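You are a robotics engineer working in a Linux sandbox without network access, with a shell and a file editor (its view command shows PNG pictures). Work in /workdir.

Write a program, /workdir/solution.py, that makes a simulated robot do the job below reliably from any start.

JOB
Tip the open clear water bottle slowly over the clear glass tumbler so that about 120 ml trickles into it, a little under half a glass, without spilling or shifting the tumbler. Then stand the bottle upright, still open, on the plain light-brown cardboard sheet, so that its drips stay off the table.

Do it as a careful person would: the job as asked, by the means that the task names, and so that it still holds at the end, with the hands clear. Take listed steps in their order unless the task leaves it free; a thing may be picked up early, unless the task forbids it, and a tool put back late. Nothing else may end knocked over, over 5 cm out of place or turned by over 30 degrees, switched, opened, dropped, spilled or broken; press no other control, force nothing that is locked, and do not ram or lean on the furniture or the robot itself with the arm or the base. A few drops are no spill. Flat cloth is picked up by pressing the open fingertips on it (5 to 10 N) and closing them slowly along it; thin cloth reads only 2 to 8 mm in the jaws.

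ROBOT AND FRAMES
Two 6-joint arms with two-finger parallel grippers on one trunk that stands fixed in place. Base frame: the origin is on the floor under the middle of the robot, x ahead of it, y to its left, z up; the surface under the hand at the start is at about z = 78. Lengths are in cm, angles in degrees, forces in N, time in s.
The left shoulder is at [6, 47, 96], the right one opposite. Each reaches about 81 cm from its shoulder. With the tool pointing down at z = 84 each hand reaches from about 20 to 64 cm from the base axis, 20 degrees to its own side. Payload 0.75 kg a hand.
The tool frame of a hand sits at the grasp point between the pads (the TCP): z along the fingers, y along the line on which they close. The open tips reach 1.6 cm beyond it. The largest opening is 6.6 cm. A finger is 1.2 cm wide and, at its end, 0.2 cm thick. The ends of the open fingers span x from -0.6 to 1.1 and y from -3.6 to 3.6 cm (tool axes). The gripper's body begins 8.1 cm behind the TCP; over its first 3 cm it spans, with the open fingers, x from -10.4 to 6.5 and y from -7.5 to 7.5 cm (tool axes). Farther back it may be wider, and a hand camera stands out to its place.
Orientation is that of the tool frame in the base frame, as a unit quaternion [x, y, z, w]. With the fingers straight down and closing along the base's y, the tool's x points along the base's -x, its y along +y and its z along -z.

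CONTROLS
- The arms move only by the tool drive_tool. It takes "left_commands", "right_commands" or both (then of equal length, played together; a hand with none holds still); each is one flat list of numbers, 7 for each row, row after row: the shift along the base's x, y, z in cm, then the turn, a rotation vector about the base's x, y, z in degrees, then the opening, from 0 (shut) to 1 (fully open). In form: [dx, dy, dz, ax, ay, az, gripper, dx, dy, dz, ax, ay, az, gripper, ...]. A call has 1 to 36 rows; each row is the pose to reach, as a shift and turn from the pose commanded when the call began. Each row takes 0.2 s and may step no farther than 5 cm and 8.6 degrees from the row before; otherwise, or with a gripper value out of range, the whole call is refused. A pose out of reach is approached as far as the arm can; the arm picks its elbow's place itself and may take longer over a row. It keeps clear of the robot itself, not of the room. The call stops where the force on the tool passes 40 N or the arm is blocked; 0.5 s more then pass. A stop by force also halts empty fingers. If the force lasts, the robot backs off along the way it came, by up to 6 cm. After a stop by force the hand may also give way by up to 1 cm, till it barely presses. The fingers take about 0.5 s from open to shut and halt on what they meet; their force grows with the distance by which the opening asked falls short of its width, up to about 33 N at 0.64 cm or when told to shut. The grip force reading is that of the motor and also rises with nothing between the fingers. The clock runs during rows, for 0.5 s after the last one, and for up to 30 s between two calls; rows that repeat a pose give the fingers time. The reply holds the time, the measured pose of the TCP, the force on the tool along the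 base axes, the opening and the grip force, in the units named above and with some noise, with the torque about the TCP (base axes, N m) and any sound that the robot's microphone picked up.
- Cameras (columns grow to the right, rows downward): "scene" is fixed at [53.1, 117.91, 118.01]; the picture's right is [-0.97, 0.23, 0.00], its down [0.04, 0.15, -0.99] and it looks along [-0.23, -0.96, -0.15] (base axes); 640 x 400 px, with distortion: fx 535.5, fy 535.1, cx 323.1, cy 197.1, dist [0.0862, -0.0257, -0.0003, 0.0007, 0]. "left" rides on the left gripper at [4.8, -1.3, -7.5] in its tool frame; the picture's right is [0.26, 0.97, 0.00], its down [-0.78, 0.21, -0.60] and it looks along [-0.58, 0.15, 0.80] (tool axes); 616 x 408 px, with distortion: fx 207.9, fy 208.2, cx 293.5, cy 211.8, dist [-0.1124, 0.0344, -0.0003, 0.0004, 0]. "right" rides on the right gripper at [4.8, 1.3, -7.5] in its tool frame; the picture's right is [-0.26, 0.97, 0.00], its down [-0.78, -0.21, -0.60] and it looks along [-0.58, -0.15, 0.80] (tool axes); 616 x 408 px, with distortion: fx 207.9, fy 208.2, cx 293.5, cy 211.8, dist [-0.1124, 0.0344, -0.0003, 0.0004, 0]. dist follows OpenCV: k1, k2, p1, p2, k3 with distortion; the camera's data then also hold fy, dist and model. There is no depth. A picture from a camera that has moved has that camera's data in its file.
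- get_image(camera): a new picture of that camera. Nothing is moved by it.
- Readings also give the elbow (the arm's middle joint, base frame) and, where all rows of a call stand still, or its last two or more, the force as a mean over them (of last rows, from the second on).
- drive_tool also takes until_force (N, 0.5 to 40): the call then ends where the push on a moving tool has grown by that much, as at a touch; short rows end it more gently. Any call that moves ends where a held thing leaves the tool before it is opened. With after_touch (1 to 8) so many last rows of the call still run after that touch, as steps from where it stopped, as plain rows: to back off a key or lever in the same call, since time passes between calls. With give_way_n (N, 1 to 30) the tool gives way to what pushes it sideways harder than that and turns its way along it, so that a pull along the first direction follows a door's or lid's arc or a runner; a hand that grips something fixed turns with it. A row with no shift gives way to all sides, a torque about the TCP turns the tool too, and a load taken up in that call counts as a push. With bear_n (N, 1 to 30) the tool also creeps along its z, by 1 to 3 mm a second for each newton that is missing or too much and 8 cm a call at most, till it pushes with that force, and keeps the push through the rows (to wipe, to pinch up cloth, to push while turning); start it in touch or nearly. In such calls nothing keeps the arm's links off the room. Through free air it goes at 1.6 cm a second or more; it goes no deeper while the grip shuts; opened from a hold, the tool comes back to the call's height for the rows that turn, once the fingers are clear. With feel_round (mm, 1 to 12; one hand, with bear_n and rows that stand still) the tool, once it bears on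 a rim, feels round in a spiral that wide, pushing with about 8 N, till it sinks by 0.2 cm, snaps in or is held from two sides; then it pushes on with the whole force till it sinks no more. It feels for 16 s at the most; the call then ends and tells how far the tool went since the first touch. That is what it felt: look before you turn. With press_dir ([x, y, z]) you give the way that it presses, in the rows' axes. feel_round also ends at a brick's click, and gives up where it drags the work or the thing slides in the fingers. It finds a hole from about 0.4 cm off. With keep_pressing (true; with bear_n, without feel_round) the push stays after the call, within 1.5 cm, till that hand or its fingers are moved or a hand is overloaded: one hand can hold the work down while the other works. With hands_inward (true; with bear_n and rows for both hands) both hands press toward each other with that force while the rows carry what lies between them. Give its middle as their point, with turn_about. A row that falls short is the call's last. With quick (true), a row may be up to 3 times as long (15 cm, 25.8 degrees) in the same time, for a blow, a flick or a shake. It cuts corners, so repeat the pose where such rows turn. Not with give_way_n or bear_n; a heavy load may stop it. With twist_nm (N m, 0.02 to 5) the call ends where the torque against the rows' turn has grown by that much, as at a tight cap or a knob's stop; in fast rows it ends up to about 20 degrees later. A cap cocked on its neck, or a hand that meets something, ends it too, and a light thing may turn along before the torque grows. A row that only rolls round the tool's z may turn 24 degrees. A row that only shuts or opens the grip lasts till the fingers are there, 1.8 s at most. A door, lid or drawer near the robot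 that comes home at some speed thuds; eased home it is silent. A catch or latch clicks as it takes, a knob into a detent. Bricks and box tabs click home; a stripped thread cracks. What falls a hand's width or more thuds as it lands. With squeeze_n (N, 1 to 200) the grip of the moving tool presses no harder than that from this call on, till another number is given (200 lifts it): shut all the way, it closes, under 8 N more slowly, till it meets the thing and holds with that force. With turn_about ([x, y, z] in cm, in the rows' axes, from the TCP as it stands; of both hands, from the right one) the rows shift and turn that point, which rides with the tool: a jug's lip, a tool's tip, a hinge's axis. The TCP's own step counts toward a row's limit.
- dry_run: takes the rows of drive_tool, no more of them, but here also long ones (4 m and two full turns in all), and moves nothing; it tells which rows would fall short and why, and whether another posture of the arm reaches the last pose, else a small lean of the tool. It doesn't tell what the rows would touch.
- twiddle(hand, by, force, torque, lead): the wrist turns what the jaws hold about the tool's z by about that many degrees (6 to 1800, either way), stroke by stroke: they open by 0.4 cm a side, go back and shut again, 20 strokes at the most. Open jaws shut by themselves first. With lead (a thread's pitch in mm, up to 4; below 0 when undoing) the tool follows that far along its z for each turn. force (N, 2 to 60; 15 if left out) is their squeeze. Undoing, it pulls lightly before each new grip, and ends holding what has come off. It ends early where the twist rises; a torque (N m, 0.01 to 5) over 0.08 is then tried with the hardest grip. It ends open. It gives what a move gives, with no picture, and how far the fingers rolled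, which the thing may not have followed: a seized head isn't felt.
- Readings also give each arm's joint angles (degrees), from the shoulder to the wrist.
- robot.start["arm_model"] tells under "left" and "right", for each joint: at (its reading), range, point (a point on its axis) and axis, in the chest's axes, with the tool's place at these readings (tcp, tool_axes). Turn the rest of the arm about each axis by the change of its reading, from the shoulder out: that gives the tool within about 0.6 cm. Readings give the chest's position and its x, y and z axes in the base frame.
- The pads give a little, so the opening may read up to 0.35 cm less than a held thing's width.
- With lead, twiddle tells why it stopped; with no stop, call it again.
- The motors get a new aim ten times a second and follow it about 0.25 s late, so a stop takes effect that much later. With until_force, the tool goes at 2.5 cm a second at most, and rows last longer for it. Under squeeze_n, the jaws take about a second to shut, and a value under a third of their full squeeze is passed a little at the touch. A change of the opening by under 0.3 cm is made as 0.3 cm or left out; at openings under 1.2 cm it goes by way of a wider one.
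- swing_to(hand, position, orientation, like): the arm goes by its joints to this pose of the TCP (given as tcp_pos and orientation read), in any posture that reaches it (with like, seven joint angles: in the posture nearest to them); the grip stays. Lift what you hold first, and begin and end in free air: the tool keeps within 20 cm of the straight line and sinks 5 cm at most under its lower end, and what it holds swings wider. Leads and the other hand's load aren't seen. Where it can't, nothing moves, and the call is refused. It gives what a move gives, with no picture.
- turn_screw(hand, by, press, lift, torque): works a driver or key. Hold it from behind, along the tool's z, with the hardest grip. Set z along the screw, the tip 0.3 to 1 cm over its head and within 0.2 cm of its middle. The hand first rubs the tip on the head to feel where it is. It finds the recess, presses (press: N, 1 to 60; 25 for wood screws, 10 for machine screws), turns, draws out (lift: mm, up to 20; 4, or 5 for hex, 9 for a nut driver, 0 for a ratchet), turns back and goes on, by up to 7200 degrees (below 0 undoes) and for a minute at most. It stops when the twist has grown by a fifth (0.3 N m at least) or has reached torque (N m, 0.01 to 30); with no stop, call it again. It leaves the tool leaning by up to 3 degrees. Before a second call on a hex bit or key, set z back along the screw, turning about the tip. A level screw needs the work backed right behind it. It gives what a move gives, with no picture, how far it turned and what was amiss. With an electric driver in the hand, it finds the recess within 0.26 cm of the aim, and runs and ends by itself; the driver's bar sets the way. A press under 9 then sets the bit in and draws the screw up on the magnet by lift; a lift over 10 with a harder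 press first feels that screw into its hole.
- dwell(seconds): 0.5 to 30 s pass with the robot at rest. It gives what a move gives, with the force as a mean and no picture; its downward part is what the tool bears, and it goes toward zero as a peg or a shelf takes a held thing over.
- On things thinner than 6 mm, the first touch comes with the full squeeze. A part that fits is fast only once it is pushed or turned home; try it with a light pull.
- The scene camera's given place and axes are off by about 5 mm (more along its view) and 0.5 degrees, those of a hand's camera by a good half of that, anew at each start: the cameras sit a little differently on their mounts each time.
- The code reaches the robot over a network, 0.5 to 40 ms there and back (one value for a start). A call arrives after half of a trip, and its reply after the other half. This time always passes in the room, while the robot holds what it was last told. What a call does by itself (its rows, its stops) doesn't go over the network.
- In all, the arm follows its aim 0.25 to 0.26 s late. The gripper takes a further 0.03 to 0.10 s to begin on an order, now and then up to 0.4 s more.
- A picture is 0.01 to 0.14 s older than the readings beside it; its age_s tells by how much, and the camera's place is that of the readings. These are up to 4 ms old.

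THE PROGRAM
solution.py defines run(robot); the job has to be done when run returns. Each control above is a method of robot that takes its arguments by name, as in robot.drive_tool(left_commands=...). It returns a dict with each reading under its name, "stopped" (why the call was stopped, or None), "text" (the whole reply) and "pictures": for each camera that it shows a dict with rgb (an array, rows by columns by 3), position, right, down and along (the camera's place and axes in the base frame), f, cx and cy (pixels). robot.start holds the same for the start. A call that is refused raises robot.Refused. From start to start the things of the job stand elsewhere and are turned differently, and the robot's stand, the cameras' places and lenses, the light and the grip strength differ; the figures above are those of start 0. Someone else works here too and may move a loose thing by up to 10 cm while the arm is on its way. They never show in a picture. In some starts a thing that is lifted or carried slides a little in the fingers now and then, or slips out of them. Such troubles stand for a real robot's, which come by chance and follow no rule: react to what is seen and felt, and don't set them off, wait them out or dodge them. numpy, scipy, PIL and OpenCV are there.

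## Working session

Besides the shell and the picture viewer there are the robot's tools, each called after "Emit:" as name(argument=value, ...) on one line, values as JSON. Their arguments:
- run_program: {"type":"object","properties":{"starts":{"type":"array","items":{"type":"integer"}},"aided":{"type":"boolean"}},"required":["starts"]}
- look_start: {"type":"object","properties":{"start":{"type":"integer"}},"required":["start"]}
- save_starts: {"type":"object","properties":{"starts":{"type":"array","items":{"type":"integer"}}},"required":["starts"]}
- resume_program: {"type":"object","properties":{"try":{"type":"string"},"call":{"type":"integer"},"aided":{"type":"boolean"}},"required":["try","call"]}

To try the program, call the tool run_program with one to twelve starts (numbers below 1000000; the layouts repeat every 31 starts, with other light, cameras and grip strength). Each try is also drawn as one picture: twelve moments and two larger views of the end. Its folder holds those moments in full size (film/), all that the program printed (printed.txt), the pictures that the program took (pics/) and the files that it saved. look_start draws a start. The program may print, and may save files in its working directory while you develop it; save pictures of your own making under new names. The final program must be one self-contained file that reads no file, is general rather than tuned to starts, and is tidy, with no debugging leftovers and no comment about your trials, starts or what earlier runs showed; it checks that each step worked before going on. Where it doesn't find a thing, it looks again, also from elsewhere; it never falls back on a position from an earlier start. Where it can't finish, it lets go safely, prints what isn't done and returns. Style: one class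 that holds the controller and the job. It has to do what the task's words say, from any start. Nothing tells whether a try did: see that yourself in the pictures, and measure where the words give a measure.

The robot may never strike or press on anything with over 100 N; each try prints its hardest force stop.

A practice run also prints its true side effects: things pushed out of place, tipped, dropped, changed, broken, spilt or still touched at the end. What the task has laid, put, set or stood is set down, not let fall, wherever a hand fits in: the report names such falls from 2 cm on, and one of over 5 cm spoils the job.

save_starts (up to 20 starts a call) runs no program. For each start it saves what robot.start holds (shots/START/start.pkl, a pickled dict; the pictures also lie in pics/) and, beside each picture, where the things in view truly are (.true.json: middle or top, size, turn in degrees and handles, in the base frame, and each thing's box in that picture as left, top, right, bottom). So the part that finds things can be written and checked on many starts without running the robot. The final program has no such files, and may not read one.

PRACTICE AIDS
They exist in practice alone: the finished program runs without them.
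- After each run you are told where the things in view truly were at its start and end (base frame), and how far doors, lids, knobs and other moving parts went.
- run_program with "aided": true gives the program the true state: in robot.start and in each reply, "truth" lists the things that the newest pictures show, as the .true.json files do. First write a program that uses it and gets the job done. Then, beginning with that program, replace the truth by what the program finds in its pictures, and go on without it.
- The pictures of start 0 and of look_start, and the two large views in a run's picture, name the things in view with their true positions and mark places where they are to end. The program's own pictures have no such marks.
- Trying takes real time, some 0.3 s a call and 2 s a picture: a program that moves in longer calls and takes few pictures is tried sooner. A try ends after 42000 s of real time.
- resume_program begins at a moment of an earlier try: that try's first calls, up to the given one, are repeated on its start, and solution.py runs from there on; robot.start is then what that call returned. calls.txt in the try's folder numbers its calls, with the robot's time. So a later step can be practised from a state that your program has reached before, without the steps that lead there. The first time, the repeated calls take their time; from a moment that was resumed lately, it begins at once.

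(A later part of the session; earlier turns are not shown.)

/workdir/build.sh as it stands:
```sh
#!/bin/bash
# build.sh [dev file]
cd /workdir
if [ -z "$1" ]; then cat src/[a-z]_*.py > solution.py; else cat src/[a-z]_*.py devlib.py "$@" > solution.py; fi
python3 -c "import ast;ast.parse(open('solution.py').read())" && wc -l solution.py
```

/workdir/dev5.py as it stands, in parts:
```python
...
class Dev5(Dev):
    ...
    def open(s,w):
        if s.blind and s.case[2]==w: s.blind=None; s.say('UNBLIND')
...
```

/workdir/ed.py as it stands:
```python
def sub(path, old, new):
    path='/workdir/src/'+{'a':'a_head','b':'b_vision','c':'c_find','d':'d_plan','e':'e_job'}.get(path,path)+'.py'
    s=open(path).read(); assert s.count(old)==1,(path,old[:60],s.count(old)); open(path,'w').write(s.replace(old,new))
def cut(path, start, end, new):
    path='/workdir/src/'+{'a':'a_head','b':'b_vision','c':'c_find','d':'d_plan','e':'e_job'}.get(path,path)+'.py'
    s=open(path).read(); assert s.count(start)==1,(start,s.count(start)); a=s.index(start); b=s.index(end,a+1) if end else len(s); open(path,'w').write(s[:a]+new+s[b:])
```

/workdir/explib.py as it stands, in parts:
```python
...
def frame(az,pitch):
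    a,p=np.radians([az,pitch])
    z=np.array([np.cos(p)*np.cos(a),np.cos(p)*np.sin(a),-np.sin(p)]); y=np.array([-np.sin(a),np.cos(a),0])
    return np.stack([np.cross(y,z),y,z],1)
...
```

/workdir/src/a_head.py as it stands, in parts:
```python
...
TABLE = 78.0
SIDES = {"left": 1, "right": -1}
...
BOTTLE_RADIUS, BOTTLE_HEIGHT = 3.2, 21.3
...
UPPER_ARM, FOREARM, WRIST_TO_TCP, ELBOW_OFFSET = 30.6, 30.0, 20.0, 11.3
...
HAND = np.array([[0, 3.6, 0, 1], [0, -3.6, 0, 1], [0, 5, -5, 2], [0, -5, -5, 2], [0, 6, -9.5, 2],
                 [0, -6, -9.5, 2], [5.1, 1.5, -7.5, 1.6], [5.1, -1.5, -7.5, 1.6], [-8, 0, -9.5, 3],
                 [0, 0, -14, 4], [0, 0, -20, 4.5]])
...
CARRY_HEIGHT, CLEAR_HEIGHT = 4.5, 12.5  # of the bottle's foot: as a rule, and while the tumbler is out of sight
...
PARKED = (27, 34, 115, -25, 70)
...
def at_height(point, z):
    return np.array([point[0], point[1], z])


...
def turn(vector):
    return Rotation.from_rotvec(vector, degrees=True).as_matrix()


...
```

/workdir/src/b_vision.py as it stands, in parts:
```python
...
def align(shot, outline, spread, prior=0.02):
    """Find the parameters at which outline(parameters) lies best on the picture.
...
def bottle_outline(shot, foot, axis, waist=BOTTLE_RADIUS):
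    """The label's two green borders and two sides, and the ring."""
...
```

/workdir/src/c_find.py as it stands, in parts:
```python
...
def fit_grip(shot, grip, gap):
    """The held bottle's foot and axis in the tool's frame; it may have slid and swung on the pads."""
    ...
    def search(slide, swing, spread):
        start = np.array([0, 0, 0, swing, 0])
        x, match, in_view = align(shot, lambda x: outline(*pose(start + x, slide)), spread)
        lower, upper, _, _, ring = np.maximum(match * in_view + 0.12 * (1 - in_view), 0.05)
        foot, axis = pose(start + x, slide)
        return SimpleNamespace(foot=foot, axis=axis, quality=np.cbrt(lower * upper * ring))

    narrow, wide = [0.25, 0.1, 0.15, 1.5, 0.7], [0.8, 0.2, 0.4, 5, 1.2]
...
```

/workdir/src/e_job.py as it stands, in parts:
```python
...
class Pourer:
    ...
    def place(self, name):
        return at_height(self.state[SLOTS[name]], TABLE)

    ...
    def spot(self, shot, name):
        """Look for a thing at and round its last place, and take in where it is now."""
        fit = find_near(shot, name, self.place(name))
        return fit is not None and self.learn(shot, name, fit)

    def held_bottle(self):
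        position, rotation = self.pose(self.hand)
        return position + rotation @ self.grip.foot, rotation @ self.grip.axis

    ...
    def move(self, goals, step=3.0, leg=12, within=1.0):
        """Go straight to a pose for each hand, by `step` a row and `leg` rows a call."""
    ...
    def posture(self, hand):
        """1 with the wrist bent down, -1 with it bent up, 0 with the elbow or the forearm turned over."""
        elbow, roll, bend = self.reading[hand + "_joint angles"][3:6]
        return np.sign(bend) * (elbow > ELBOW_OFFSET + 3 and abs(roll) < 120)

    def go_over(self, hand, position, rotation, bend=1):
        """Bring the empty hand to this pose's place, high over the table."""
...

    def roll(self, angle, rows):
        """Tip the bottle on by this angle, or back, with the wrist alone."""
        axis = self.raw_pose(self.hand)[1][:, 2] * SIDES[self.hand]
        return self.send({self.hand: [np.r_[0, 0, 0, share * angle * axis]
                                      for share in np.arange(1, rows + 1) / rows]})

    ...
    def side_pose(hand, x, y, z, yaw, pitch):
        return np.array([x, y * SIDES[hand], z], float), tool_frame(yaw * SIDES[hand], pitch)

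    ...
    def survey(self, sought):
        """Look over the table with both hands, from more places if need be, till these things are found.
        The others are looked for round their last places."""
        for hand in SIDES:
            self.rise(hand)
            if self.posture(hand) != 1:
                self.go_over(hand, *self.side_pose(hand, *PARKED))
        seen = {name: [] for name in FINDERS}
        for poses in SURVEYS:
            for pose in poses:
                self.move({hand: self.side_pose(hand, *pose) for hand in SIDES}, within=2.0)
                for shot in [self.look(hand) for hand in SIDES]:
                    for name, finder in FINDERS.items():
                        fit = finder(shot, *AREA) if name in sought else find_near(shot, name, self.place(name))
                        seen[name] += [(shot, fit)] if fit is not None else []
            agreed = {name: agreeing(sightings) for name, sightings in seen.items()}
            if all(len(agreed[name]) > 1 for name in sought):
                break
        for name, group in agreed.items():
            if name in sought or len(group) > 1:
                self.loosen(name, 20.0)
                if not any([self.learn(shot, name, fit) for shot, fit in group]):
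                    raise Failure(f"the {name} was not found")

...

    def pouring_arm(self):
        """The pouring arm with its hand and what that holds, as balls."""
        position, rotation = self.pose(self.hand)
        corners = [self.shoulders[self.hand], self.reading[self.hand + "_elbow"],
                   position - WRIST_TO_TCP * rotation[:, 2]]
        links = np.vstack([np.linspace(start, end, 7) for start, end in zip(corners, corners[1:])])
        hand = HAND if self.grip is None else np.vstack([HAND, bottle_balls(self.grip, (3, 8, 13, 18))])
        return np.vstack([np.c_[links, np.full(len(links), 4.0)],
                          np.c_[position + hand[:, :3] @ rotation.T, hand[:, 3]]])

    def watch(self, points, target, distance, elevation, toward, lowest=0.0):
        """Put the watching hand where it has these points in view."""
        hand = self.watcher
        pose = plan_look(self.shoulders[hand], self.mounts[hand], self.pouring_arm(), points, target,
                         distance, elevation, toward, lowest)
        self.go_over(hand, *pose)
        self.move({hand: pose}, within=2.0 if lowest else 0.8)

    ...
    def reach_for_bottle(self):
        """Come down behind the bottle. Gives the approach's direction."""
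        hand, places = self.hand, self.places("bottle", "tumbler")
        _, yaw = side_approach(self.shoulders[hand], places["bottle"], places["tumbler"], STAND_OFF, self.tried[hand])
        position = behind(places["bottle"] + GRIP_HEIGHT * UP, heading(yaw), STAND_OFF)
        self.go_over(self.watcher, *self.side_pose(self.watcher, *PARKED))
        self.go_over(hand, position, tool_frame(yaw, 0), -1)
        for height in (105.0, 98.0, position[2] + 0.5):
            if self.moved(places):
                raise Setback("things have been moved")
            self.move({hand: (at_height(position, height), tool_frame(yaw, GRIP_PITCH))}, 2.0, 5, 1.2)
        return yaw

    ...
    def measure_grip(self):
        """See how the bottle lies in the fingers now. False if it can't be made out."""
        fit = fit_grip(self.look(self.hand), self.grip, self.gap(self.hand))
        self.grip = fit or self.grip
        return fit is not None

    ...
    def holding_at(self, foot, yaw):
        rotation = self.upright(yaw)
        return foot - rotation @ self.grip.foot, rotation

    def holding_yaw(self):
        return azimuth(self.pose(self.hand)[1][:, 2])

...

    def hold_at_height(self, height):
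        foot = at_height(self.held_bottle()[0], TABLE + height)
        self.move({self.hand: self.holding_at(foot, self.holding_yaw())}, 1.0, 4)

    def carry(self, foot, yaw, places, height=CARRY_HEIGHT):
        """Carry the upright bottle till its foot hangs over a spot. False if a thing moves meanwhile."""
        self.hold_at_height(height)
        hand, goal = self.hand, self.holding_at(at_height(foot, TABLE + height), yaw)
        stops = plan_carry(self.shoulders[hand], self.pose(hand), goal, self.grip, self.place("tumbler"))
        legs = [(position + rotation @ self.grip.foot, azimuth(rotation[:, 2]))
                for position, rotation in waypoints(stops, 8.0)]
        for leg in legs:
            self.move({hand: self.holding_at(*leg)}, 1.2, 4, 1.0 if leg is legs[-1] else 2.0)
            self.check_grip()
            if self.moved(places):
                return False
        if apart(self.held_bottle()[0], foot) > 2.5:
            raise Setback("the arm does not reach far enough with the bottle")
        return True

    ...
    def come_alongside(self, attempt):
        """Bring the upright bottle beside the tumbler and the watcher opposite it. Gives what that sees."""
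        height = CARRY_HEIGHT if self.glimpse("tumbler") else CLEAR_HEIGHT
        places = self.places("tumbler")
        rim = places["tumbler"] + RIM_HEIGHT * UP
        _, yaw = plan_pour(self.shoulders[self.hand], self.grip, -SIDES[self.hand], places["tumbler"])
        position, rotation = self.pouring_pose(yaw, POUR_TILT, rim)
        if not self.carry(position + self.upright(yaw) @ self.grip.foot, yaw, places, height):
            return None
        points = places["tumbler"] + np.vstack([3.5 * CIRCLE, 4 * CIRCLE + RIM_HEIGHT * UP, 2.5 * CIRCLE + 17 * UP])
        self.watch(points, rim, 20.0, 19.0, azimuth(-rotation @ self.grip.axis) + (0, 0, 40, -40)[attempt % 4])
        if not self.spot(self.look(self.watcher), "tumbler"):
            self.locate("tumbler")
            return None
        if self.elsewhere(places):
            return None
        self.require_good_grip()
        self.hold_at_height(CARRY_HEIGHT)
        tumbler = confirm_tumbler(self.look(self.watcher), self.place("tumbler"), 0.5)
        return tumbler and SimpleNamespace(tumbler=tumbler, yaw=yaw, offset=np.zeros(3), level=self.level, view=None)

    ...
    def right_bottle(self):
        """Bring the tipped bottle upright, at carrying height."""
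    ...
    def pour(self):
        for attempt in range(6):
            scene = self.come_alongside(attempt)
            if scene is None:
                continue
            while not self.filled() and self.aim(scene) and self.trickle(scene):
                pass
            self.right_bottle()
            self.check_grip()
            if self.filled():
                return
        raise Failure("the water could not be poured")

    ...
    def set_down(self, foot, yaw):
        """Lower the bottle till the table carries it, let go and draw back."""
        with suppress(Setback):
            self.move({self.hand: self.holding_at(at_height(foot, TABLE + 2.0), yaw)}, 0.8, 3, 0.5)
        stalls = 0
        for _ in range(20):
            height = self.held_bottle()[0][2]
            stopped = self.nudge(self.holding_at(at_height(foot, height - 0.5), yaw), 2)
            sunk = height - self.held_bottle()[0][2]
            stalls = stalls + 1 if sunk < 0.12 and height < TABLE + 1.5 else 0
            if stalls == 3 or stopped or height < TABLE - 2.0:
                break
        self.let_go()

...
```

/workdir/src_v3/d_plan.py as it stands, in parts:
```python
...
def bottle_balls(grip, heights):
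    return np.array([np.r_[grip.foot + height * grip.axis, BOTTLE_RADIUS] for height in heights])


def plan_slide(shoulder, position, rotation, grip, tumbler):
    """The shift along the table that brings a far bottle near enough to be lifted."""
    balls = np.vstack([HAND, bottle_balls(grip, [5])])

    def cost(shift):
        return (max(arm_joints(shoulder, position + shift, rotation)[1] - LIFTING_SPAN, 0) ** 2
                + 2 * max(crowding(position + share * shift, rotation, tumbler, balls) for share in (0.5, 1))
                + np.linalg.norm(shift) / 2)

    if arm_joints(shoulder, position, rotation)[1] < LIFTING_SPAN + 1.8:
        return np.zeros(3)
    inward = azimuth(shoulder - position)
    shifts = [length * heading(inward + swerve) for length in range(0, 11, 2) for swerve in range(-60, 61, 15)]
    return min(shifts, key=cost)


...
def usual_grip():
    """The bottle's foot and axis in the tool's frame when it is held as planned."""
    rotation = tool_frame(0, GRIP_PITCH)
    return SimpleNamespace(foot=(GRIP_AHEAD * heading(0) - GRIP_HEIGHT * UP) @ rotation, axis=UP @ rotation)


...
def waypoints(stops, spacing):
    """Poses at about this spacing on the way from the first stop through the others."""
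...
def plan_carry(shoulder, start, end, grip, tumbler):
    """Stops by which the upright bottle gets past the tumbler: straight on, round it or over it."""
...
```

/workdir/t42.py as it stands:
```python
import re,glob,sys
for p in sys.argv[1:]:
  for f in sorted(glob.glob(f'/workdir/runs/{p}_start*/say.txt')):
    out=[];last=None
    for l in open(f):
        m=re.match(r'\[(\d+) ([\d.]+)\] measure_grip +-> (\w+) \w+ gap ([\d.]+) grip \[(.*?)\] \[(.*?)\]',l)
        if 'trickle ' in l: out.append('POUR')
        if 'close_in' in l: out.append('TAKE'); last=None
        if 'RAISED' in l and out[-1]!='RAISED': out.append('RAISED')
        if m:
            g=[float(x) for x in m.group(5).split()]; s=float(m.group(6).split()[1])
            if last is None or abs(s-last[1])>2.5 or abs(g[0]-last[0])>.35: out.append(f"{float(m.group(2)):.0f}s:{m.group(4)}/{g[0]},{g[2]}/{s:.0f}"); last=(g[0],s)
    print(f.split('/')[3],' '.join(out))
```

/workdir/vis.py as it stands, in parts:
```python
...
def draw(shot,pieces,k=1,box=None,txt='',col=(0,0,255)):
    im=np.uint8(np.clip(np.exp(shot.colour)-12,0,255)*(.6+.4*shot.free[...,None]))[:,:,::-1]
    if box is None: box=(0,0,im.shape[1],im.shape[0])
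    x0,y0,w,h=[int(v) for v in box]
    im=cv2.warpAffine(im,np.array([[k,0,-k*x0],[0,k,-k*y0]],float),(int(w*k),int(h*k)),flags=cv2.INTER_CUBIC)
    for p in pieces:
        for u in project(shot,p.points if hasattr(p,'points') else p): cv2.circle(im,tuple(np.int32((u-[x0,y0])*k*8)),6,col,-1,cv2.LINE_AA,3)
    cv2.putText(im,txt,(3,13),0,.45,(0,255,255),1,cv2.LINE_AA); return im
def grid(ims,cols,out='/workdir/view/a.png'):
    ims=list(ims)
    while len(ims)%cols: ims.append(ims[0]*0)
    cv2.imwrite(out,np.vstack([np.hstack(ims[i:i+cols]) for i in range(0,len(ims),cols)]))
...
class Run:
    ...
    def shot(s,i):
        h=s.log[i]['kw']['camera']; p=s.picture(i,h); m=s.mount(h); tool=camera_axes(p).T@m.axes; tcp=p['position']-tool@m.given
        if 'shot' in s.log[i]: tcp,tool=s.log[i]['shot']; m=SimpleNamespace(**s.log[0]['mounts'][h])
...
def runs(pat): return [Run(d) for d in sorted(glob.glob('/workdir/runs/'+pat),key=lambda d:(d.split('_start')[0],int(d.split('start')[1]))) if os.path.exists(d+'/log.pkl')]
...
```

```bash
cd /workdir && cat vis.py | head -70; cat devlib.py; sed -n 1,200p runs/027_start94/say.txt | cut -c1-220 | head -90
```

```text
import glob,pickle,json
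for f in sorted(glob.glob('/workdir/src/[abcd]_*.py')): exec(compile(open(f).read(),f,'exec'))
np.set_printoptions(precision=2,suppress=True,linewidth=200)
def mount_of(start,h):
    p=start['pictures'][h]; R=Rotation.from_quat(start[h+'_orientation']).as_matrix()
    return SimpleNamespace(axes=np.array([p['right'],p['down'],p['along']])@R,position=R.T@(p['position']-np.array(start[h+'_tcp_pos'])),shift=np.zeros(3))
def draw(shot,pieces,k=1,box=None,txt='',col=(0,0,255)):
    im=np.uint8(np.clip(np.exp(shot.colour)-12,0,255)*(.6+.4*shot.free[...,None]))[:,:,::-1]
    if box is None: box=(0,0,im.shape[1],im.shape[0])
    x0,y0,w,h=[int(v) for v in box]
    im=cv2.warpAffine(im,np.array([[k,0,-k*x0],[0,k,-k*y0]],float),(int(w*k),int(h*k)),flags=cv2.INTER_CUBIC)
    for p in pieces:
        for u in project(shot,p.points if hasattr(p,'points') else p): cv2.circle(im,tuple(np.int32((u-[x0,y0])*k*8)),6,col,-1,cv2.LINE_AA,3)
    cv2.putText(im,txt,(3,13),0,.45,(0,255,255),1,cv2.LINE_AA); return im
def grid(ims,cols,out='/workdir/view/a.png'):
    ims=list(ims)
    while len(ims)%cols: ims.append(ims[0]*0)
    cv2.imwrite(out,np.vstack([np.hstack(ims[i:i+cols]) for i in range(0,len(ims),cols)]))
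import os
class Run:
    def __init__(s,name):
        s.dir=name if '/' in name else '/workdir/runs/'+name; s.name=os.path.basename(s.dir); s.start=int(s.name.split('start')[1])
        s.log=pickle.load(open(s.dir+'/log.pkl','rb')); s.mounts={}
        s.pics=[]; last=s.log[0]; truth={}
        for i,d in enumerate(s.log):
            if 'left_tcp_pos' in d: last=d
            truth={**truth,**d.get('truth',{})}; d['T']=truth; d['last']=last
            if d['call']=='get_image': s.pics.append((i,d['kw']['camera']))
    def picture(s,i,h):
        fs=sorted((f[:-4] for f in glob.glob(s.dir+'/pics/*.png') if not os.path.basename(f).startswith('000')),key=lambda f:int(os.path.basename(f).split('_')[0]))
        f=fs[len(fs)-len(s.pics)+s.pics.index((i,h))]; assert f.endswith(h),(f,h)
        p=json.load(open(f+'.json')); p['rgb']=cv2.imread(f+'.png')[:,:,::-1]
        for k in ('position','right','down','along'): p[k]=np.array(p[k])
        return p
    def mount(s,h):
        if h not in s.mounts:
            i=[i for i,c in s.pics if c==h][0]; d=dict(s.log[i]['last']); d['pictures']={h:s.picture(i,h)}
            s.mounts[h]=find_mount(d['pictures'][h],np.array(d[h+'_tcp_pos']),Rotation.from_quat(d[h+'_orientation']).as_matrix(),d[h+'_finger_gap'])
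        return s.mounts[h]
    def shot(s,i):
        h=s.log[i]['kw']['camera']; p=s.picture(i,h); m=s.mount(h); tool=camera_axes(p).T@m.axes; tcp=p['position']-tool@m.given
        if 'shot' in s.log[i]: tcp,tool=s.log[i]['shot']; m=SimpleNamespace(**s.log[0]['mounts'][h])
        sh=make_shot(p,m,tcp,tool,s.log[i]['last'][h+'_finger_gap']); sh.hand=h; sh.T=s.log[i]['T']; sh.i=i; sh.level=s.log[i].get('level',1.2); sh.sheet_yaw=s.log[i].get('sheet_yaw',sh.T.get('packing board',{}).get('yaw',0)+2); return sh
    def true(s,name,i=-1): return at_height(s.log[i]['T'][name]['centre'],78.)
def runs(pat): return [Run(d) for d in sorted(glob.glob('/workdir/runs/'+pat),key=lambda d:(d.split('_start')[0],int(d.split('start')[1]))) if os.path.exists(d+'/log.pkl')]
def ring_pts(c,r,n=40): return c+r*spokes(UP,heading(0),np.linspace(0,360,n))


# ======== dev harness
import pickle as _pickle, traceback as _tb, time as _time
np.set_printoptions(precision=2, suppress=True, linewidth=200)
class Proxy:
    def __init__(s, robot):
        s._r = robot; s.start = robot.start; s.Refused = robot.Refused; s.log = []; s.truth = {}; s.marks = []
        s._note('start', {}, robot.start)
    def _note(s, name, kw, rep):
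        t = rep.get('truth')
        if t:
            for th in (t['things'] if isinstance(t, dict) else t): s.truth[th['name']] = th
        d = {k: v for k, v in rep.items() if k not in ('pictures', 'text', 'truth')}
        d['call'] = name; d['kw'] = kw; d['cams'] = list(rep.get('pictures') or {})
        if t: d['truth'] = {th['name']: th for th in (t['things'] if isinstance(t, dict) else t) if th['name'] in ('water bottle', 'tumbler', 'packing board', 'kitchen scale')}
        import sys
        f = sys._getframe(2); names = []
        while f and len(names) < 6: names.append(f.f_code.co_name); f = f.f_back
        d['where'] = names
        if 'sound' in rep.get('text', '') or 'heard' in rep.get('text', ''): d['text'] = rep['text']
        s.log.append(d)
    def __getattr__(s, name):
        f = getattr(s._r, name)
        def call(**kw):
            try: rep = f(**kw)
            except s.Refused as e:
                s.log.append(dict(call=name, kw=kw, refused=str(e), cams=[], where=[])); raise
            s._note(name, kw, rep); return rep
        return call
    def true(s, name): return at_height(s.truth[name]['centre'], 78.0)
    def save(s): _pickle.dump(s.log, open('log.pkl', 'wb'))
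def dev_run(robot, job):
    p = Proxy(robot)
    try: job(p)
    except Exception: print(_tb.format_exc()[-1500:])
    finally: p.save()
[7 6.2] survey  -> None None b[-0.56  0.48] t[-0.87  0.33] s[-0.25  0.25]
[16 20.6] reach_for_bottle  -> -27.446104273276262 left
[29 29.4] close_in  -> ok left TRUE [50.2, -1.0, 88.6] 0
[30 31.0] set_fingers  -> None left
[31 31.0] measure_grip  -> True left gap 5.59 grip [-0.1  0.   0.2] [-0.  0.  0.] mid [50.8 -0.9 88.8] tilt 0.0 q 0.34 TRUE [50.3, -1.1, 88.7] 0
[36 35.5] measure_grip  -> True left gap 5.59 grip [-0.1  0.   0.2] [ 0. -1. -0.] mid [50.6 -0.6 90. ] tilt 0.6 q 0.35 TRUE [50.1, -0.8, 89.9] 1
[39 38.2] measure_grip  -> True left gap 5.59 grip [-0.1  0.   0.2] [ 0. -1. -0.] mid [50.6 -0.5 93.2] tilt 0.0 q 0.36 TRUE [50.1, -0.8, 93.0] 0
[39 38.2] lift  -> None left gap 5.59 grip [-0.1  0.   0.2] [ 0. -1. -0.] mid [50.6 -0.5 93.2] tilt 0.0
[39 38.2] take_bottle  -> None left
[41 41.6] glimpse ['tumbler'] -> False left
[45 46.1] measure_grip  -> True left gap 5.54 grip [-0.1  0.   0.2] [ 0. -1. -0.] mid [ 54.4   1.1 101.9] tilt 0.9 q 0.36 TRUE [53.8, 0.7, 101.8] 1
[48 47.8] measure_grip  -> True left gap 5.54 grip [-0.1  0.1  0.2] [-0. -1.  0.] mid [ 58.3   3.4 102.7] tilt 1.2 q 0.36 TRUE [57.8, 3.0, 102.6] 1
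[52 50.6] measure_grip  -> True left gap 5.54 grip [-0.   0.1  0.2] [-0. -1.  0.] mid [ 61.8   7.9 101. ] tilt 0.0 q 0.37 TRUE [61.3, 7.7, 100.9] 0
[56 53.2] measure_grip  -> True left gap 5.52 grip [0.1 0.1 0.2] [-0. -3.  0.] mid [ 65.1  12.9 100.4] tilt 1.0 q 0.39 TRUE [64.6, 12.8, 100.2] 2
[60 55.9] measure_grip  -> True left gap 5.52 grip [0.3 0.1 0.2] [-0. -4.  0.] mid [ 63.1  18.5 101.2] tilt 0.7 q 0.42 TRUE [62.7, 18.3, 101.2] 1
[64 58.5] measure_grip  -> True left gap 5.52 grip [0.3 0.1 0.2] [-0. -4.  0.] mid [ 60.5  24.2 101.3] tilt 0.0 q 0.41 TRUE [60.0, 24.0, 101.4] 1
[65 58.5] carry  -> True left
[72 66.4] come_alongside  -> ok left gap 5.5 grip [0.3 0.1 0.2] [-0. -4.  0.] mid [60.3 24.5 93. ] tilt 0.0 match [0.22 0.43 0.47 0.5  0.65]
[78 74.6] measure_grip  -> True left gap 5.52 grip [1.6 0.1 0.6] [ -0. -12.   0.] mid [61.1 23.9 90.4] tilt 59.9 q 0.51 TRUE [60.7, 23.7, 90.5] 59
[78 74.6] aim RAISED Setback the bottle has slid in the fingers
[78 74.6] pour RAISED Setback the bottle has slid in the fingers
[86 84.5] measure_grip  -> True left gap 5.5 grip [2.  0.1 0.9] [ -0. -17.   0.] mid [57.1 25.8 93.2] tilt 4.7 q 0.46 TRUE [56.7, 25.5, 93.3] 4
[90 87.0] measure_grip  -> True left gap 5.5 grip [2.  0.1 0.9] [ -0. -17.   0.] mid [51.4 29.6 93.6] tilt 0.0 q 0.46 TRUE [50.9, 29.3, 93.8] 0
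[93 88.5] measure_grip  -> True left gap 5.5 grip [2.  0.1 0.9] [ -0. -17.   0.] mid [47.4 28.  93.7] tilt 0.8 q 0.45 TRUE [47.0, 27.7, 93.8] 1
[97 91.2] measure_grip  -> True left gap 5.5 grip [2.  0.1 0.9] [ -0. -17.   0.] mid [40.7 24.6 93.4] tilt 0.0 q 0.45 TRUE [40.2, 24.3, 93.4] 0
[100 92.6] measure_grip  -> True left gap 5.5 grip [2.  0.1 0.9] [ -0. -17.   0.] mid [39.1 20.4 94. ] tilt 1.5 q 0.44 TRUE [38.6, 20.2, 94.1] 1
[104 95.4] measure_grip  -> True left gap 5.5 grip [2.  0.1 0.9] [ -0. -17.   0.] mid [37.6 13.2 93.2] tilt 0.3 q 0.45 TRUE [37.1, 12.9, 93.2] 0
[108 97.9] measure_grip  -> True left gap 5.5 grip [2.  0.1 0.9] [ -0. -17.   0.] mid [42.   8.8 93.1] tilt 0.0 q 0.44 TRUE [41.5, 8.5, 93.1] 0
[112 100.9] measure_grip  -> True left gap 4.99 grip [2.  0.1 1. ] [ -0. -17.   0.] mid [47.1  4.7 92.7] tilt 0.0 q 0.35 TRUE [46.5, 4.3, 92.8] 0
[114 102.7] STOP ['left'] stopped in row 4 (right hand): the arm was blocked (hand on the other arm); the commanded pose is now the measured one
[116 105.3] STOP ['left'] stopped in row 3 (left hand): the force on the tool passed its limit at 40 N (the readings are from after the stop) (hand on the other arm); the comma
[120 109.7] SHORT {'left': np.float64(1.4)} ['move', 'carry']
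[121 109.7] measure_grip  -> True left gap 4.82 grip [2.9 0.1 1.8] [ -0. -44.   0.] mid [51.3  0.4 91.3] tilt 33.5 q 0.29 TRUE [51.0, -0.1, 92.6] 1
[122 109.7] carry RAISED Setback the arm does not reach far enough with the bottle
[123 111.6] STOP ['left'] stopped in row 3 (left hand): the force on the tool passed its limit at 40 N (the readings are from after the stop) (hand on the other arm); the comma
[126 115.3] STOP ['left'] stopped in row 3 (left hand): the force on the tool passed its limit at 40 N (the readings are from after the stop) (hand on the other arm); the comma
[130 118.6] SHORT {'left': np.float64(1.1)} ['move', 'set_down']
[149 133.2] set_fingers  -> None left
[157 141.9] back_off  -> None left
[157 141.9] set_down  -> None left
[157 141.9] put_away  -> None left
[186 175.1] survey RAISED Failure the bottle was not found
[186 175.1] put_away  -> None left
[187 178.0] withdraw  -> None left
```

```bash
cd /workdir && python3 t42.py 027 026 025 024 2>/dev/null | cut -c1-330; nproc; ls runs | wc -l
```

```text
027_start101 TAKE 40s:5.6/-0.2,0.3/-0 44s:5.63/1.6,0.8/-1 87s:5.51/2.1,0.8/-4 POUR 175s:5.48/2.5,1.0/-5
027_start102 TAKE 31s:5.67/-0.1,0.3/0 POUR 176s:5.59/0.2,0.1/-3
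027_start103 TAKE 39s:5.66/-0.2,0.3/1 65s:5.7/-0.1,0.2/-2 POUR
027_start104 TAKE 52s:5.78/-0.1,0.3/0 POUR 134s:5.64/0.1,0.1/-4
027_start105 TAKE 53s:5.64/-0.1,0.3/0 POUR
027_start109 TAKE 42s:5.67/0.0,0.3/0 POUR
027_start110 TAKE 33s:5.64/-0.2,0.1/0 POUR
027_start116 TAKE 42s:5.62/-0.1,0.1/-0 91s:5.64/0.5,0.3/-4 POUR 147s:5.62/0.8,0.5/-8 169s:5.62/1.3,0.7/-10
027_start93 TAKE 30s:5.57/-0.2,0.2/-0 46s:5.42/0.4,-0.2/-1 POUR 139s:5.39/0.8,-0.2/-0 142s:5.39/1.3,-0.1/-0 157s:5.39/2.5,0.1/-0
027_start94 TAKE 31s:5.59/-0.1,0.2/0 53s:5.52/0.1,0.2/-3 75s:5.52/1.6,0.6/-12 RAISED 84s:5.5/2.0,0.9/-17 110s:4.82/2.9,1.8/-44 RAISED
027_start95 TAKE 33s:5.68/-0.2,0.4/-0 POUR
027_start98 TAKE 41s:5.64/-0.3,0.1/0 88s:5.64/-0.2,-0.1/-3 POUR 165s:5.61/-0.1,-0.1/-6
026_start62 TAKE 30s:5.66/-0.2,0.3/0 53s:5.5/0.3,-0.0/-3 59s:5.41/0.9,-0.2/-5 117s:5.34/1.4,-0.4/-8 RAISED 137s:5.28/2.3,-0.2/-13 TAKE 201s:5.63/-0.0,0.2/0 220s:5.6/0.2,0.1/-4 POUR 294s:5.57/0.4,0.2/-7 306s:5.6/1.6,0.5/-12 323s:5.57/2.2,0.8/-18
2
110
```

```bash
cd /workdir && cat > t70.py <<'E'
from vis import *
import sys
def balls(d,h,pose,grip):
    sh=np.array([6,47*SIDES[h],103.]); p,R=pose
    c=[np.array(d[h+'_elbow']),p-20*R[:,2]]
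    l=np.linspace(c[0],c[1],7)
    hand=HAND if grip is None else np.vstack([HAND,bottle_balls(grip,(3,8,13,18))])
    return np.vstack([np.c_[l,np.full(7,4.)],np.c_[p+hand[:,:3]@R.T,hand[:,3]]])
for pat in sys.argv[1:]:
  for r in runs(pat+'_start*'):
    grip=None;hand=None;out={}
    for i,d in enumerate(r.log):
        if 'shot' in d: grip=None if d['grip'] is None else SimpleNamespace(foot=d['grip'][0],axis=d['grip'][1]); hand=d['hand']
        if 'pose' in d and 'left_elbow' in d:
            b=[balls(d,h,d['pose'][h],grip if h==hand else None) for h in SIDES]
            g=(np.linalg.norm(b[0][:,None,:3]-b[1][None,:,:3],axis=-1)-b[0][:,None,3]-b[1][None,:,3]).min()
            w=[x for x in d['where'] if x in('carry','watch','survey','aim','trickle','right_bottle','reach_for_bottle','back_off','set_down','rise','withdraw','close_in')]
            k=w[-1] if w else '?'
            if g<out.get(k,(99,))[0]: out[k]=(round(g,1),i)
    print(r.name,{k:(float(v[0]),v[1]) for k,v in out.items() if v[0]<6})
E
python3 t70.py 023 024 025 026 027; ls runs | cut -d_ -f1 | uniq -c | tr '\n' ' '
```

```text
023_start4 {}
023_start11 {'survey': (5.5, 551)}
023_start17 {'rise': (5.4, 2)}
024_start11 {'survey': (5.9, 20), 'carry': (5.4, 282)}
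024_start26 {}
024_start27 {}
024_start28 {}
024_start29 {}
024_start30 {}
024_start33 {}
024_start35 {'carry': (2.6, 99), 'set_down': (2.4, 102), 'back_off': (3.5, 114)}
024_start47 {}
024_start50 {'?': (4.1, 46)}
024_start55 {}
024_start56 {}
025_start62 {}
025_start65 {}
025_start73 {'survey': (5.6, 19)}
025_start77 {'rise': (4.7, 2)}
025_start81 {'?': (5.9, 46)}
025_start82 {}
025_start84 {}
025_start87 {'rise': (3.1, 1)}
026_start62 {'rise': (0.6, 174), 'carry': (1.6, 145), 'set_down': (-1.0, 162), 'back_off': (-1.1, 172)}
026_start73 {'survey': (5.5, 19)}
026_start81 {'?': (5.4, 46)}
026_start82 {}
026_start87 {'rise': (3.1, 1)}
027_start93 {}
027_start94 {'rise': (2.4, 1), 'survey': (5.5, 181), '?': (5.3, 43), 'carry': (-1.6, 120), 'set_down': (-1.4, 123), 'back_off': (-1.0, 150)}
027_start95 {}
027_start98 {}
027_start101 {}
027_start102 {'?': (4.0, 50), 'carry': (4.2, 51)}
027_start103 {}
027_start104 {'rise': (3.8, 2), 'survey': (5.2, 21)}
027_start105 {'rise': (3.6, 2), 'survey': (5.4, 21)}
027_start109 {'rise': (5.3, 1), 'carry': (5.3, 54)}
027_start110 {'rise': (4.2, 2)}
027_start116 {'rise': (4.2, 2)}
      1 003       1 004       1 005      12 006       2 007       2 008       1 009       1 010       1 011       1 012       6 013       1 014       1 015       1 016       6 017       6 018      12 019      12 020       1 021       1 022       3 023      12 024       8 025       5 026      12 027 
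```

```bash
cd /workdir && rm -rf src_v4 && cp -r src src_v4 && cat > t71.py <<'E'
from vis import *
import sys
def cands(shot,grip,gap):
    pad = grip.foot - grip.axis * (grip.foot @ grip.axis)
    def pose(x, slide):
        swing = turn([0, x[3], x[4]])
        return pad + x[:3] + swing @ (grip.foot - pad + slide * grip.axis), swing @ grip.axis
    def outline(foot, axis):
        return bottle_outline(shot, shot.tcp + shot.tool @ foot, shot.tool @ axis, (gap / 2 + BOTTLE_RADIUS) / 2)
    out=[]
    narrow, wide = [0.25, 0.1, 0.15, 1.5, 0.7], [0.8, 0.2, 0.4, 5, 1.2]
    for slide,swing,spread in [(0,0,narrow),(0,0,wide),(-1.5,0,wide)]+[(sl,sw,wide) for sl in (0,-3) for sw in (0,-12,12,-24,24,-36)]:
        start = np.array([0, 0, 0, swing, 0])
        x, match, in_view = align(shot, lambda x: outline(*pose(start + x, slide)), spread)
        f,a=pose(start+x,slide); out.append((f,a,match,in_view,outline(f,a)))
        print(slide,swing,f+9.5*a,np.degrees(np.cross(usual_grip().axis,a)),match,in_view)
    return out
for a in sys.argv[1:]:
    name,i=a.split(':'); i=int(i); r=Run(name); sh=r.shot(i); d=r.log[i]; g=SimpleNamespace(foot=d['grip'][0],axis=d['grip'][1]); gap=d['last'][sh.hand+'_finger_gap']
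    o=cands(sh,g,gap)
    grid([draw(sh,o[k][4],.8,txt=f'{a} {k}') for k in (0,1,2,3)],2)
E
python3 t71.py 027_start94:121
```

```text
0 0 [1.91 0.14 1.09] [ -0.1  -17.73   0.48] [0.21 0.7  0.58 0.56 0.22] [1.   0.4  0.83 0.79 1.  ]
0 0 [1.79 0.14 1.18] [ -0.17 -18.31   0.79] [0.23 0.7  0.56 0.57 0.23] [1.   0.4  0.79 0.79 1.  ]
-1.5 0 [2.14 0.14 1.35] [ -0.17 -19.95   0.78] [0.49 0.21 0.56 0.58 0.21] [1.   0.37 0.88 0.88 1.  ]
0 0 [1.79 0.14 1.18] [ -0.17 -18.31   0.79] [0.23 0.7  0.56 0.57 0.23] [1.   0.4  0.79 0.79 1.  ]
0 -12 [2.07 0.18 0.97] [ -0.07 -25.18   0.32] [0.56 0.22 0.53 0.56 0.  ] [1.   0.37 0.92 0.83 0.19]
0 12 [1.97 0.14 1.26] [ -0.14 -14.74   0.65] [0.22 0.7  0.6  0.57 0.11] [1.   0.4  0.83 0.79 1.  ]
0 -24 [2.26 0.23 1.24] [ -0.19 -31.55   0.9 ] [0.75 0.13 0.39 0.39 0.  ] [1.   0.97 1.   0.92 0.  ]
0 24 [2.3  0.31 0.68] [-0.21 -0.61  0.98] [0.24 0.1  0.13 0.5  0.11] [1.   0.47 0.79 0.79 1.  ]
0 -36 [2.87 0.07 1.85] [ -0.04 -44.33   0.19] [0.56 0.37 0.39 0.38 0.  ] [1. 1. 1. 1. 0.]
-3 0 [4.42 0.18 2.76] [ -0.08 -23.56   0.36] [0.05 0.33 0.62 0.59 0.08] [0.03 1.   1.   0.88 1.  ]
-3 -12 [4.41 0.19 2.78] [ -0.06 -23.85   0.3 ] [0.05 0.34 0.62 0.58 0.07] [0.03 1.   1.   0.88 1.  ]
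-3 12 [4.77 0.2  2.93] [ -0.09 -18.38   0.42] [0.   0.34 0.56 0.58 0.03] [0.   1.   1.   0.75 1.  ]
-3 -24 [3.2  0.38 4.26] [ -0.26 -39.83   1.2 ] [0.59 0.4  0.38 0.26 0.04] [1. 1. 1. 1. 1.]
-3 24 [ 4.89 -0.01  0.52] [-0.09  3.64  0.45] [0.   0.17 0.13 0.19 0.03] [0.   1.   0.83 0.58 1.  ]
-3 -36 [3.19 0.38 4.25] [ -0.24 -40.05   1.12] [0.58 0.4  0.37 0.26 0.04] [1. 1. 1. 1. 1.]
```

View /workdir/view/a.png

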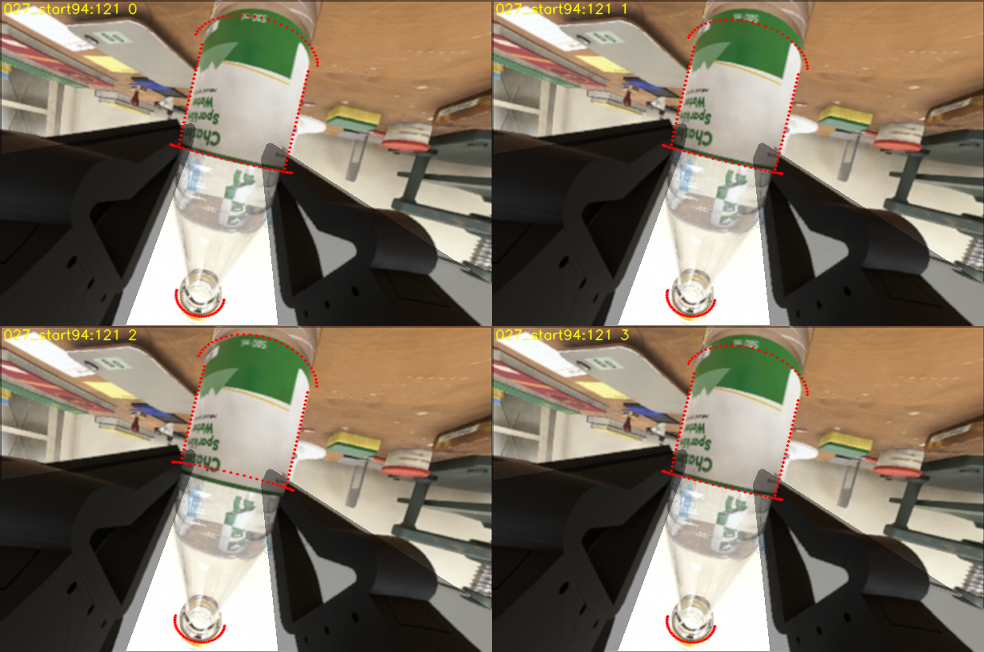

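```bash
cd /workdir && cat > p1.py <<'E'
from ed import *
sub('c','''        lower, upper, _, _, ring = np.maximum(match * in_view + 0.12 * (1 - in_view), 0.05)
        foot, axis = pose(start + x, slide)
        return SimpleNamespace(foot=foot, axis=axis, quality=np.cbrt(lower * upper * ring))
''','''        lower, upper = np.maximum(match * in_view + 0.12 * (1 - in_view), 0.05)[:2]
        ring = max(match[-1] * in_view[-1], 0.03)
        foot, axis = pose(start + x, slide)
        return SimpleNamespace(foot=foot, axis=axis, quality=np.cbrt(lower * upper * ring) * (axis @ grip.axis) ** 2)
''')
sub('d','''def plan_slide(''','''def hand_balls(position, rotation, grip):
    """A hand at this pose and what it holds, as balls in the base frame."""
    balls = HAND if grip is None else np.vstack([HAND, bottle_balls(grip, (3, 8, 13, 18))])
    return np.c_[position + balls[:, :3] @ rotation.T, balls[:, 3]]


def clearance(balls, others):
    return (np.linalg.norm(balls[:, None, :3] - others[:, :3], axis=-1) - balls[:, 3:] - others[:, 3]).min()


def plan_slide(''')
cut('e','    def pouring_arm(self):','    def watch(self','''    def arm_balls(self, hand):
        """An arm with its hand and what that holds, as balls."""
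        position, rotation = self.pose(hand)
        corners = [self.shoulders[hand], self.reading[hand + "_elbow"], position - WRIST_TO_TCP * rotation[:, 2]]
        links = np.vstack([np.linspace(start, end, 7) for start, end in zip(corners, corners[1:])])
        return np.vstack([np.c_[links, np.full(len(links), 4.0)],
                          hand_balls(position, rotation, self.grip if hand == self.hand else None)])

''')
sub('e','self.pouring_arm(), points','self.arm_balls(self.hand), points')
sub('e','''    def roll(self, angle, rows):''','''    def park(self, hand):
        self.go_over(hand, *self.side_pose(hand, *PARKED))

    def roll(self, angle, rows):''')
sub('e','''            if self.posture(hand) != 1:
                self.go_over(hand, *self.side_pose(hand, *PARKED))''','''            if self.posture(hand) != 1:
                self.park(hand)''')
sub('e','''        self.go_over(self.watcher, *self.side_pose(self.watcher, *PARKED))
        self.go_over(hand, position''','''        self.park(self.watcher)
        self.go_over(hand, position''')
sub('e','''            self.go_over(self.watcher, *self.side_pose(self.watcher, *PARKED))
            self.rise''','''            self.park(self.watcher)
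            self.rise''')
cut('e','    def hold_at_height(self','        legs = [','''    def holding_over(self, height):
        """The pose that holds the bottle upright where it is, with its foot this high."""
        return self.holding_at(at_height(self.held_bottle()[0], TABLE + height), self.holding_yaw())

    def carry(self, foot, yaw, places, height=CARRY_HEIGHT):
        """Carry the upright bottle till its foot hangs over a spot. False if a thing moves meanwhile."""
        hand, start, goal = self.hand, self.holding_over(height), self.holding_at(at_height(foot, TABLE + height), yaw)
        stops = plan_carry(self.shoulders[hand], start, goal, self.grip, self.place("tumbler"))
        swept = np.vstack([hand_balls(*pose, self.grip) for pose in [start] + waypoints(stops, 4.0)])
        if clearance(swept, self.arm_balls(self.watcher)) < 3.0:
            self.park(self.watcher)
        self.move({hand: start}, 1.0, 4)
''')
sub('e','''        self.hold_at_height(CARRY_HEIGHT)''','''        self.move({self.hand: self.holding_over(CARRY_HEIGHT)}, 1.0, 4)''')
sub('e','''                    self.right_bottle()
                if self.stand and''','''                    self.right_bottle()
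                self.park(self.watcher)
                self.measure_grip()
                if self.stand and''')
sub('e','''        with suppress(Setback):
            self.move({self.hand: self.holding_at(at_height(foot, TABLE + 2.0), yaw)}, 0.8, 3, 0.5)
        stalls = 0
''','''        with suppress(Setback):
            self.move({self.hand: self.holding_at(at_height(foot, TABLE + 2.0), yaw)}, 0.8, 3, 0.5)
        self.measure_grip()
        stalls = 0
''')
E
python3 p1.py && cat > t72.py <<'E'
from vis import *
import sys
old={}
for f in sorted(glob.glob('/workdir/src_v4/[abcd]_*.py')): exec(compile(open(f).read(),f,'exec'),old)
for pat in sys.argv[1:]:
  for r in runs(pat):
    q=[];diff=[]
    for i,h in r.pics:
        d=r.log[i]
        if 'measure_grip' in d['where']:
            sh=r.shot(i); g=SimpleNamespace(foot=d['grip'][0],axis=d['grip'][1]); gap=d['last'][h+'_finger_gap']
            b=fit_grip(sh,g,gap)
            q.append(b.quality if b else 0)
            if q[-1]<0.35:
              a=old['fit_grip'](sh,g,gap)
              if (a is None)!=(b is None) or (a and np.linalg.norm(a.foot-b.foot)>.1): diff.append((i,a and round(a.quality,2),b and round(b.quality,2)))
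    print(r.name,len(q),np.round(np.quantile(q,[0,.2,.5]),2),diff,flush=True)
E
time python3 t72.py '027_start*' '026_start62' '024_start35' '024_start28' '024_start56' '024_start50'
```

```text
027_start93 19 [0.34 0.41 0.43] []
027_start94 19 [0.26 0.36 0.41] [(121, np.float64(0.29), np.float64(0.26))]
027_start95 16 [0.43 0.44 0.45] []
027_start98 25 [0.4  0.41 0.45] []
027_start101 24 [0.33 0.37 0.38] []
027_start102 27 [0.43 0.44 0.45] []
027_start103 12 [0.42 0.44 0.45] []
027_start104 11 [0.44 0.46 0.48] []
027_start105 19 [0.36 0.37 0.39] []
027_start109 25 [0.41 0.42 0.43] []
027_start110 22 [0.38 0.39 0.4 ] []
027_start116 29 [0.4  0.43 0.47] []
026_start62 44 [0.36 0.4  0.5 ] []
024_start35 44 [0.26 0.29 0.46] []
024_start28 13 [0.39 0.44 0.48] []
024_start56 13 [0.28 0.3  0.32] []
024_start50 20 [0.29 0.47 0.48] []
real	1m16.843s
user	1m16.027s
sys	0m0.415s
```

```bash
cd /workdir && ./build.sh dev1.py
```

```text
1690 solution.py
```

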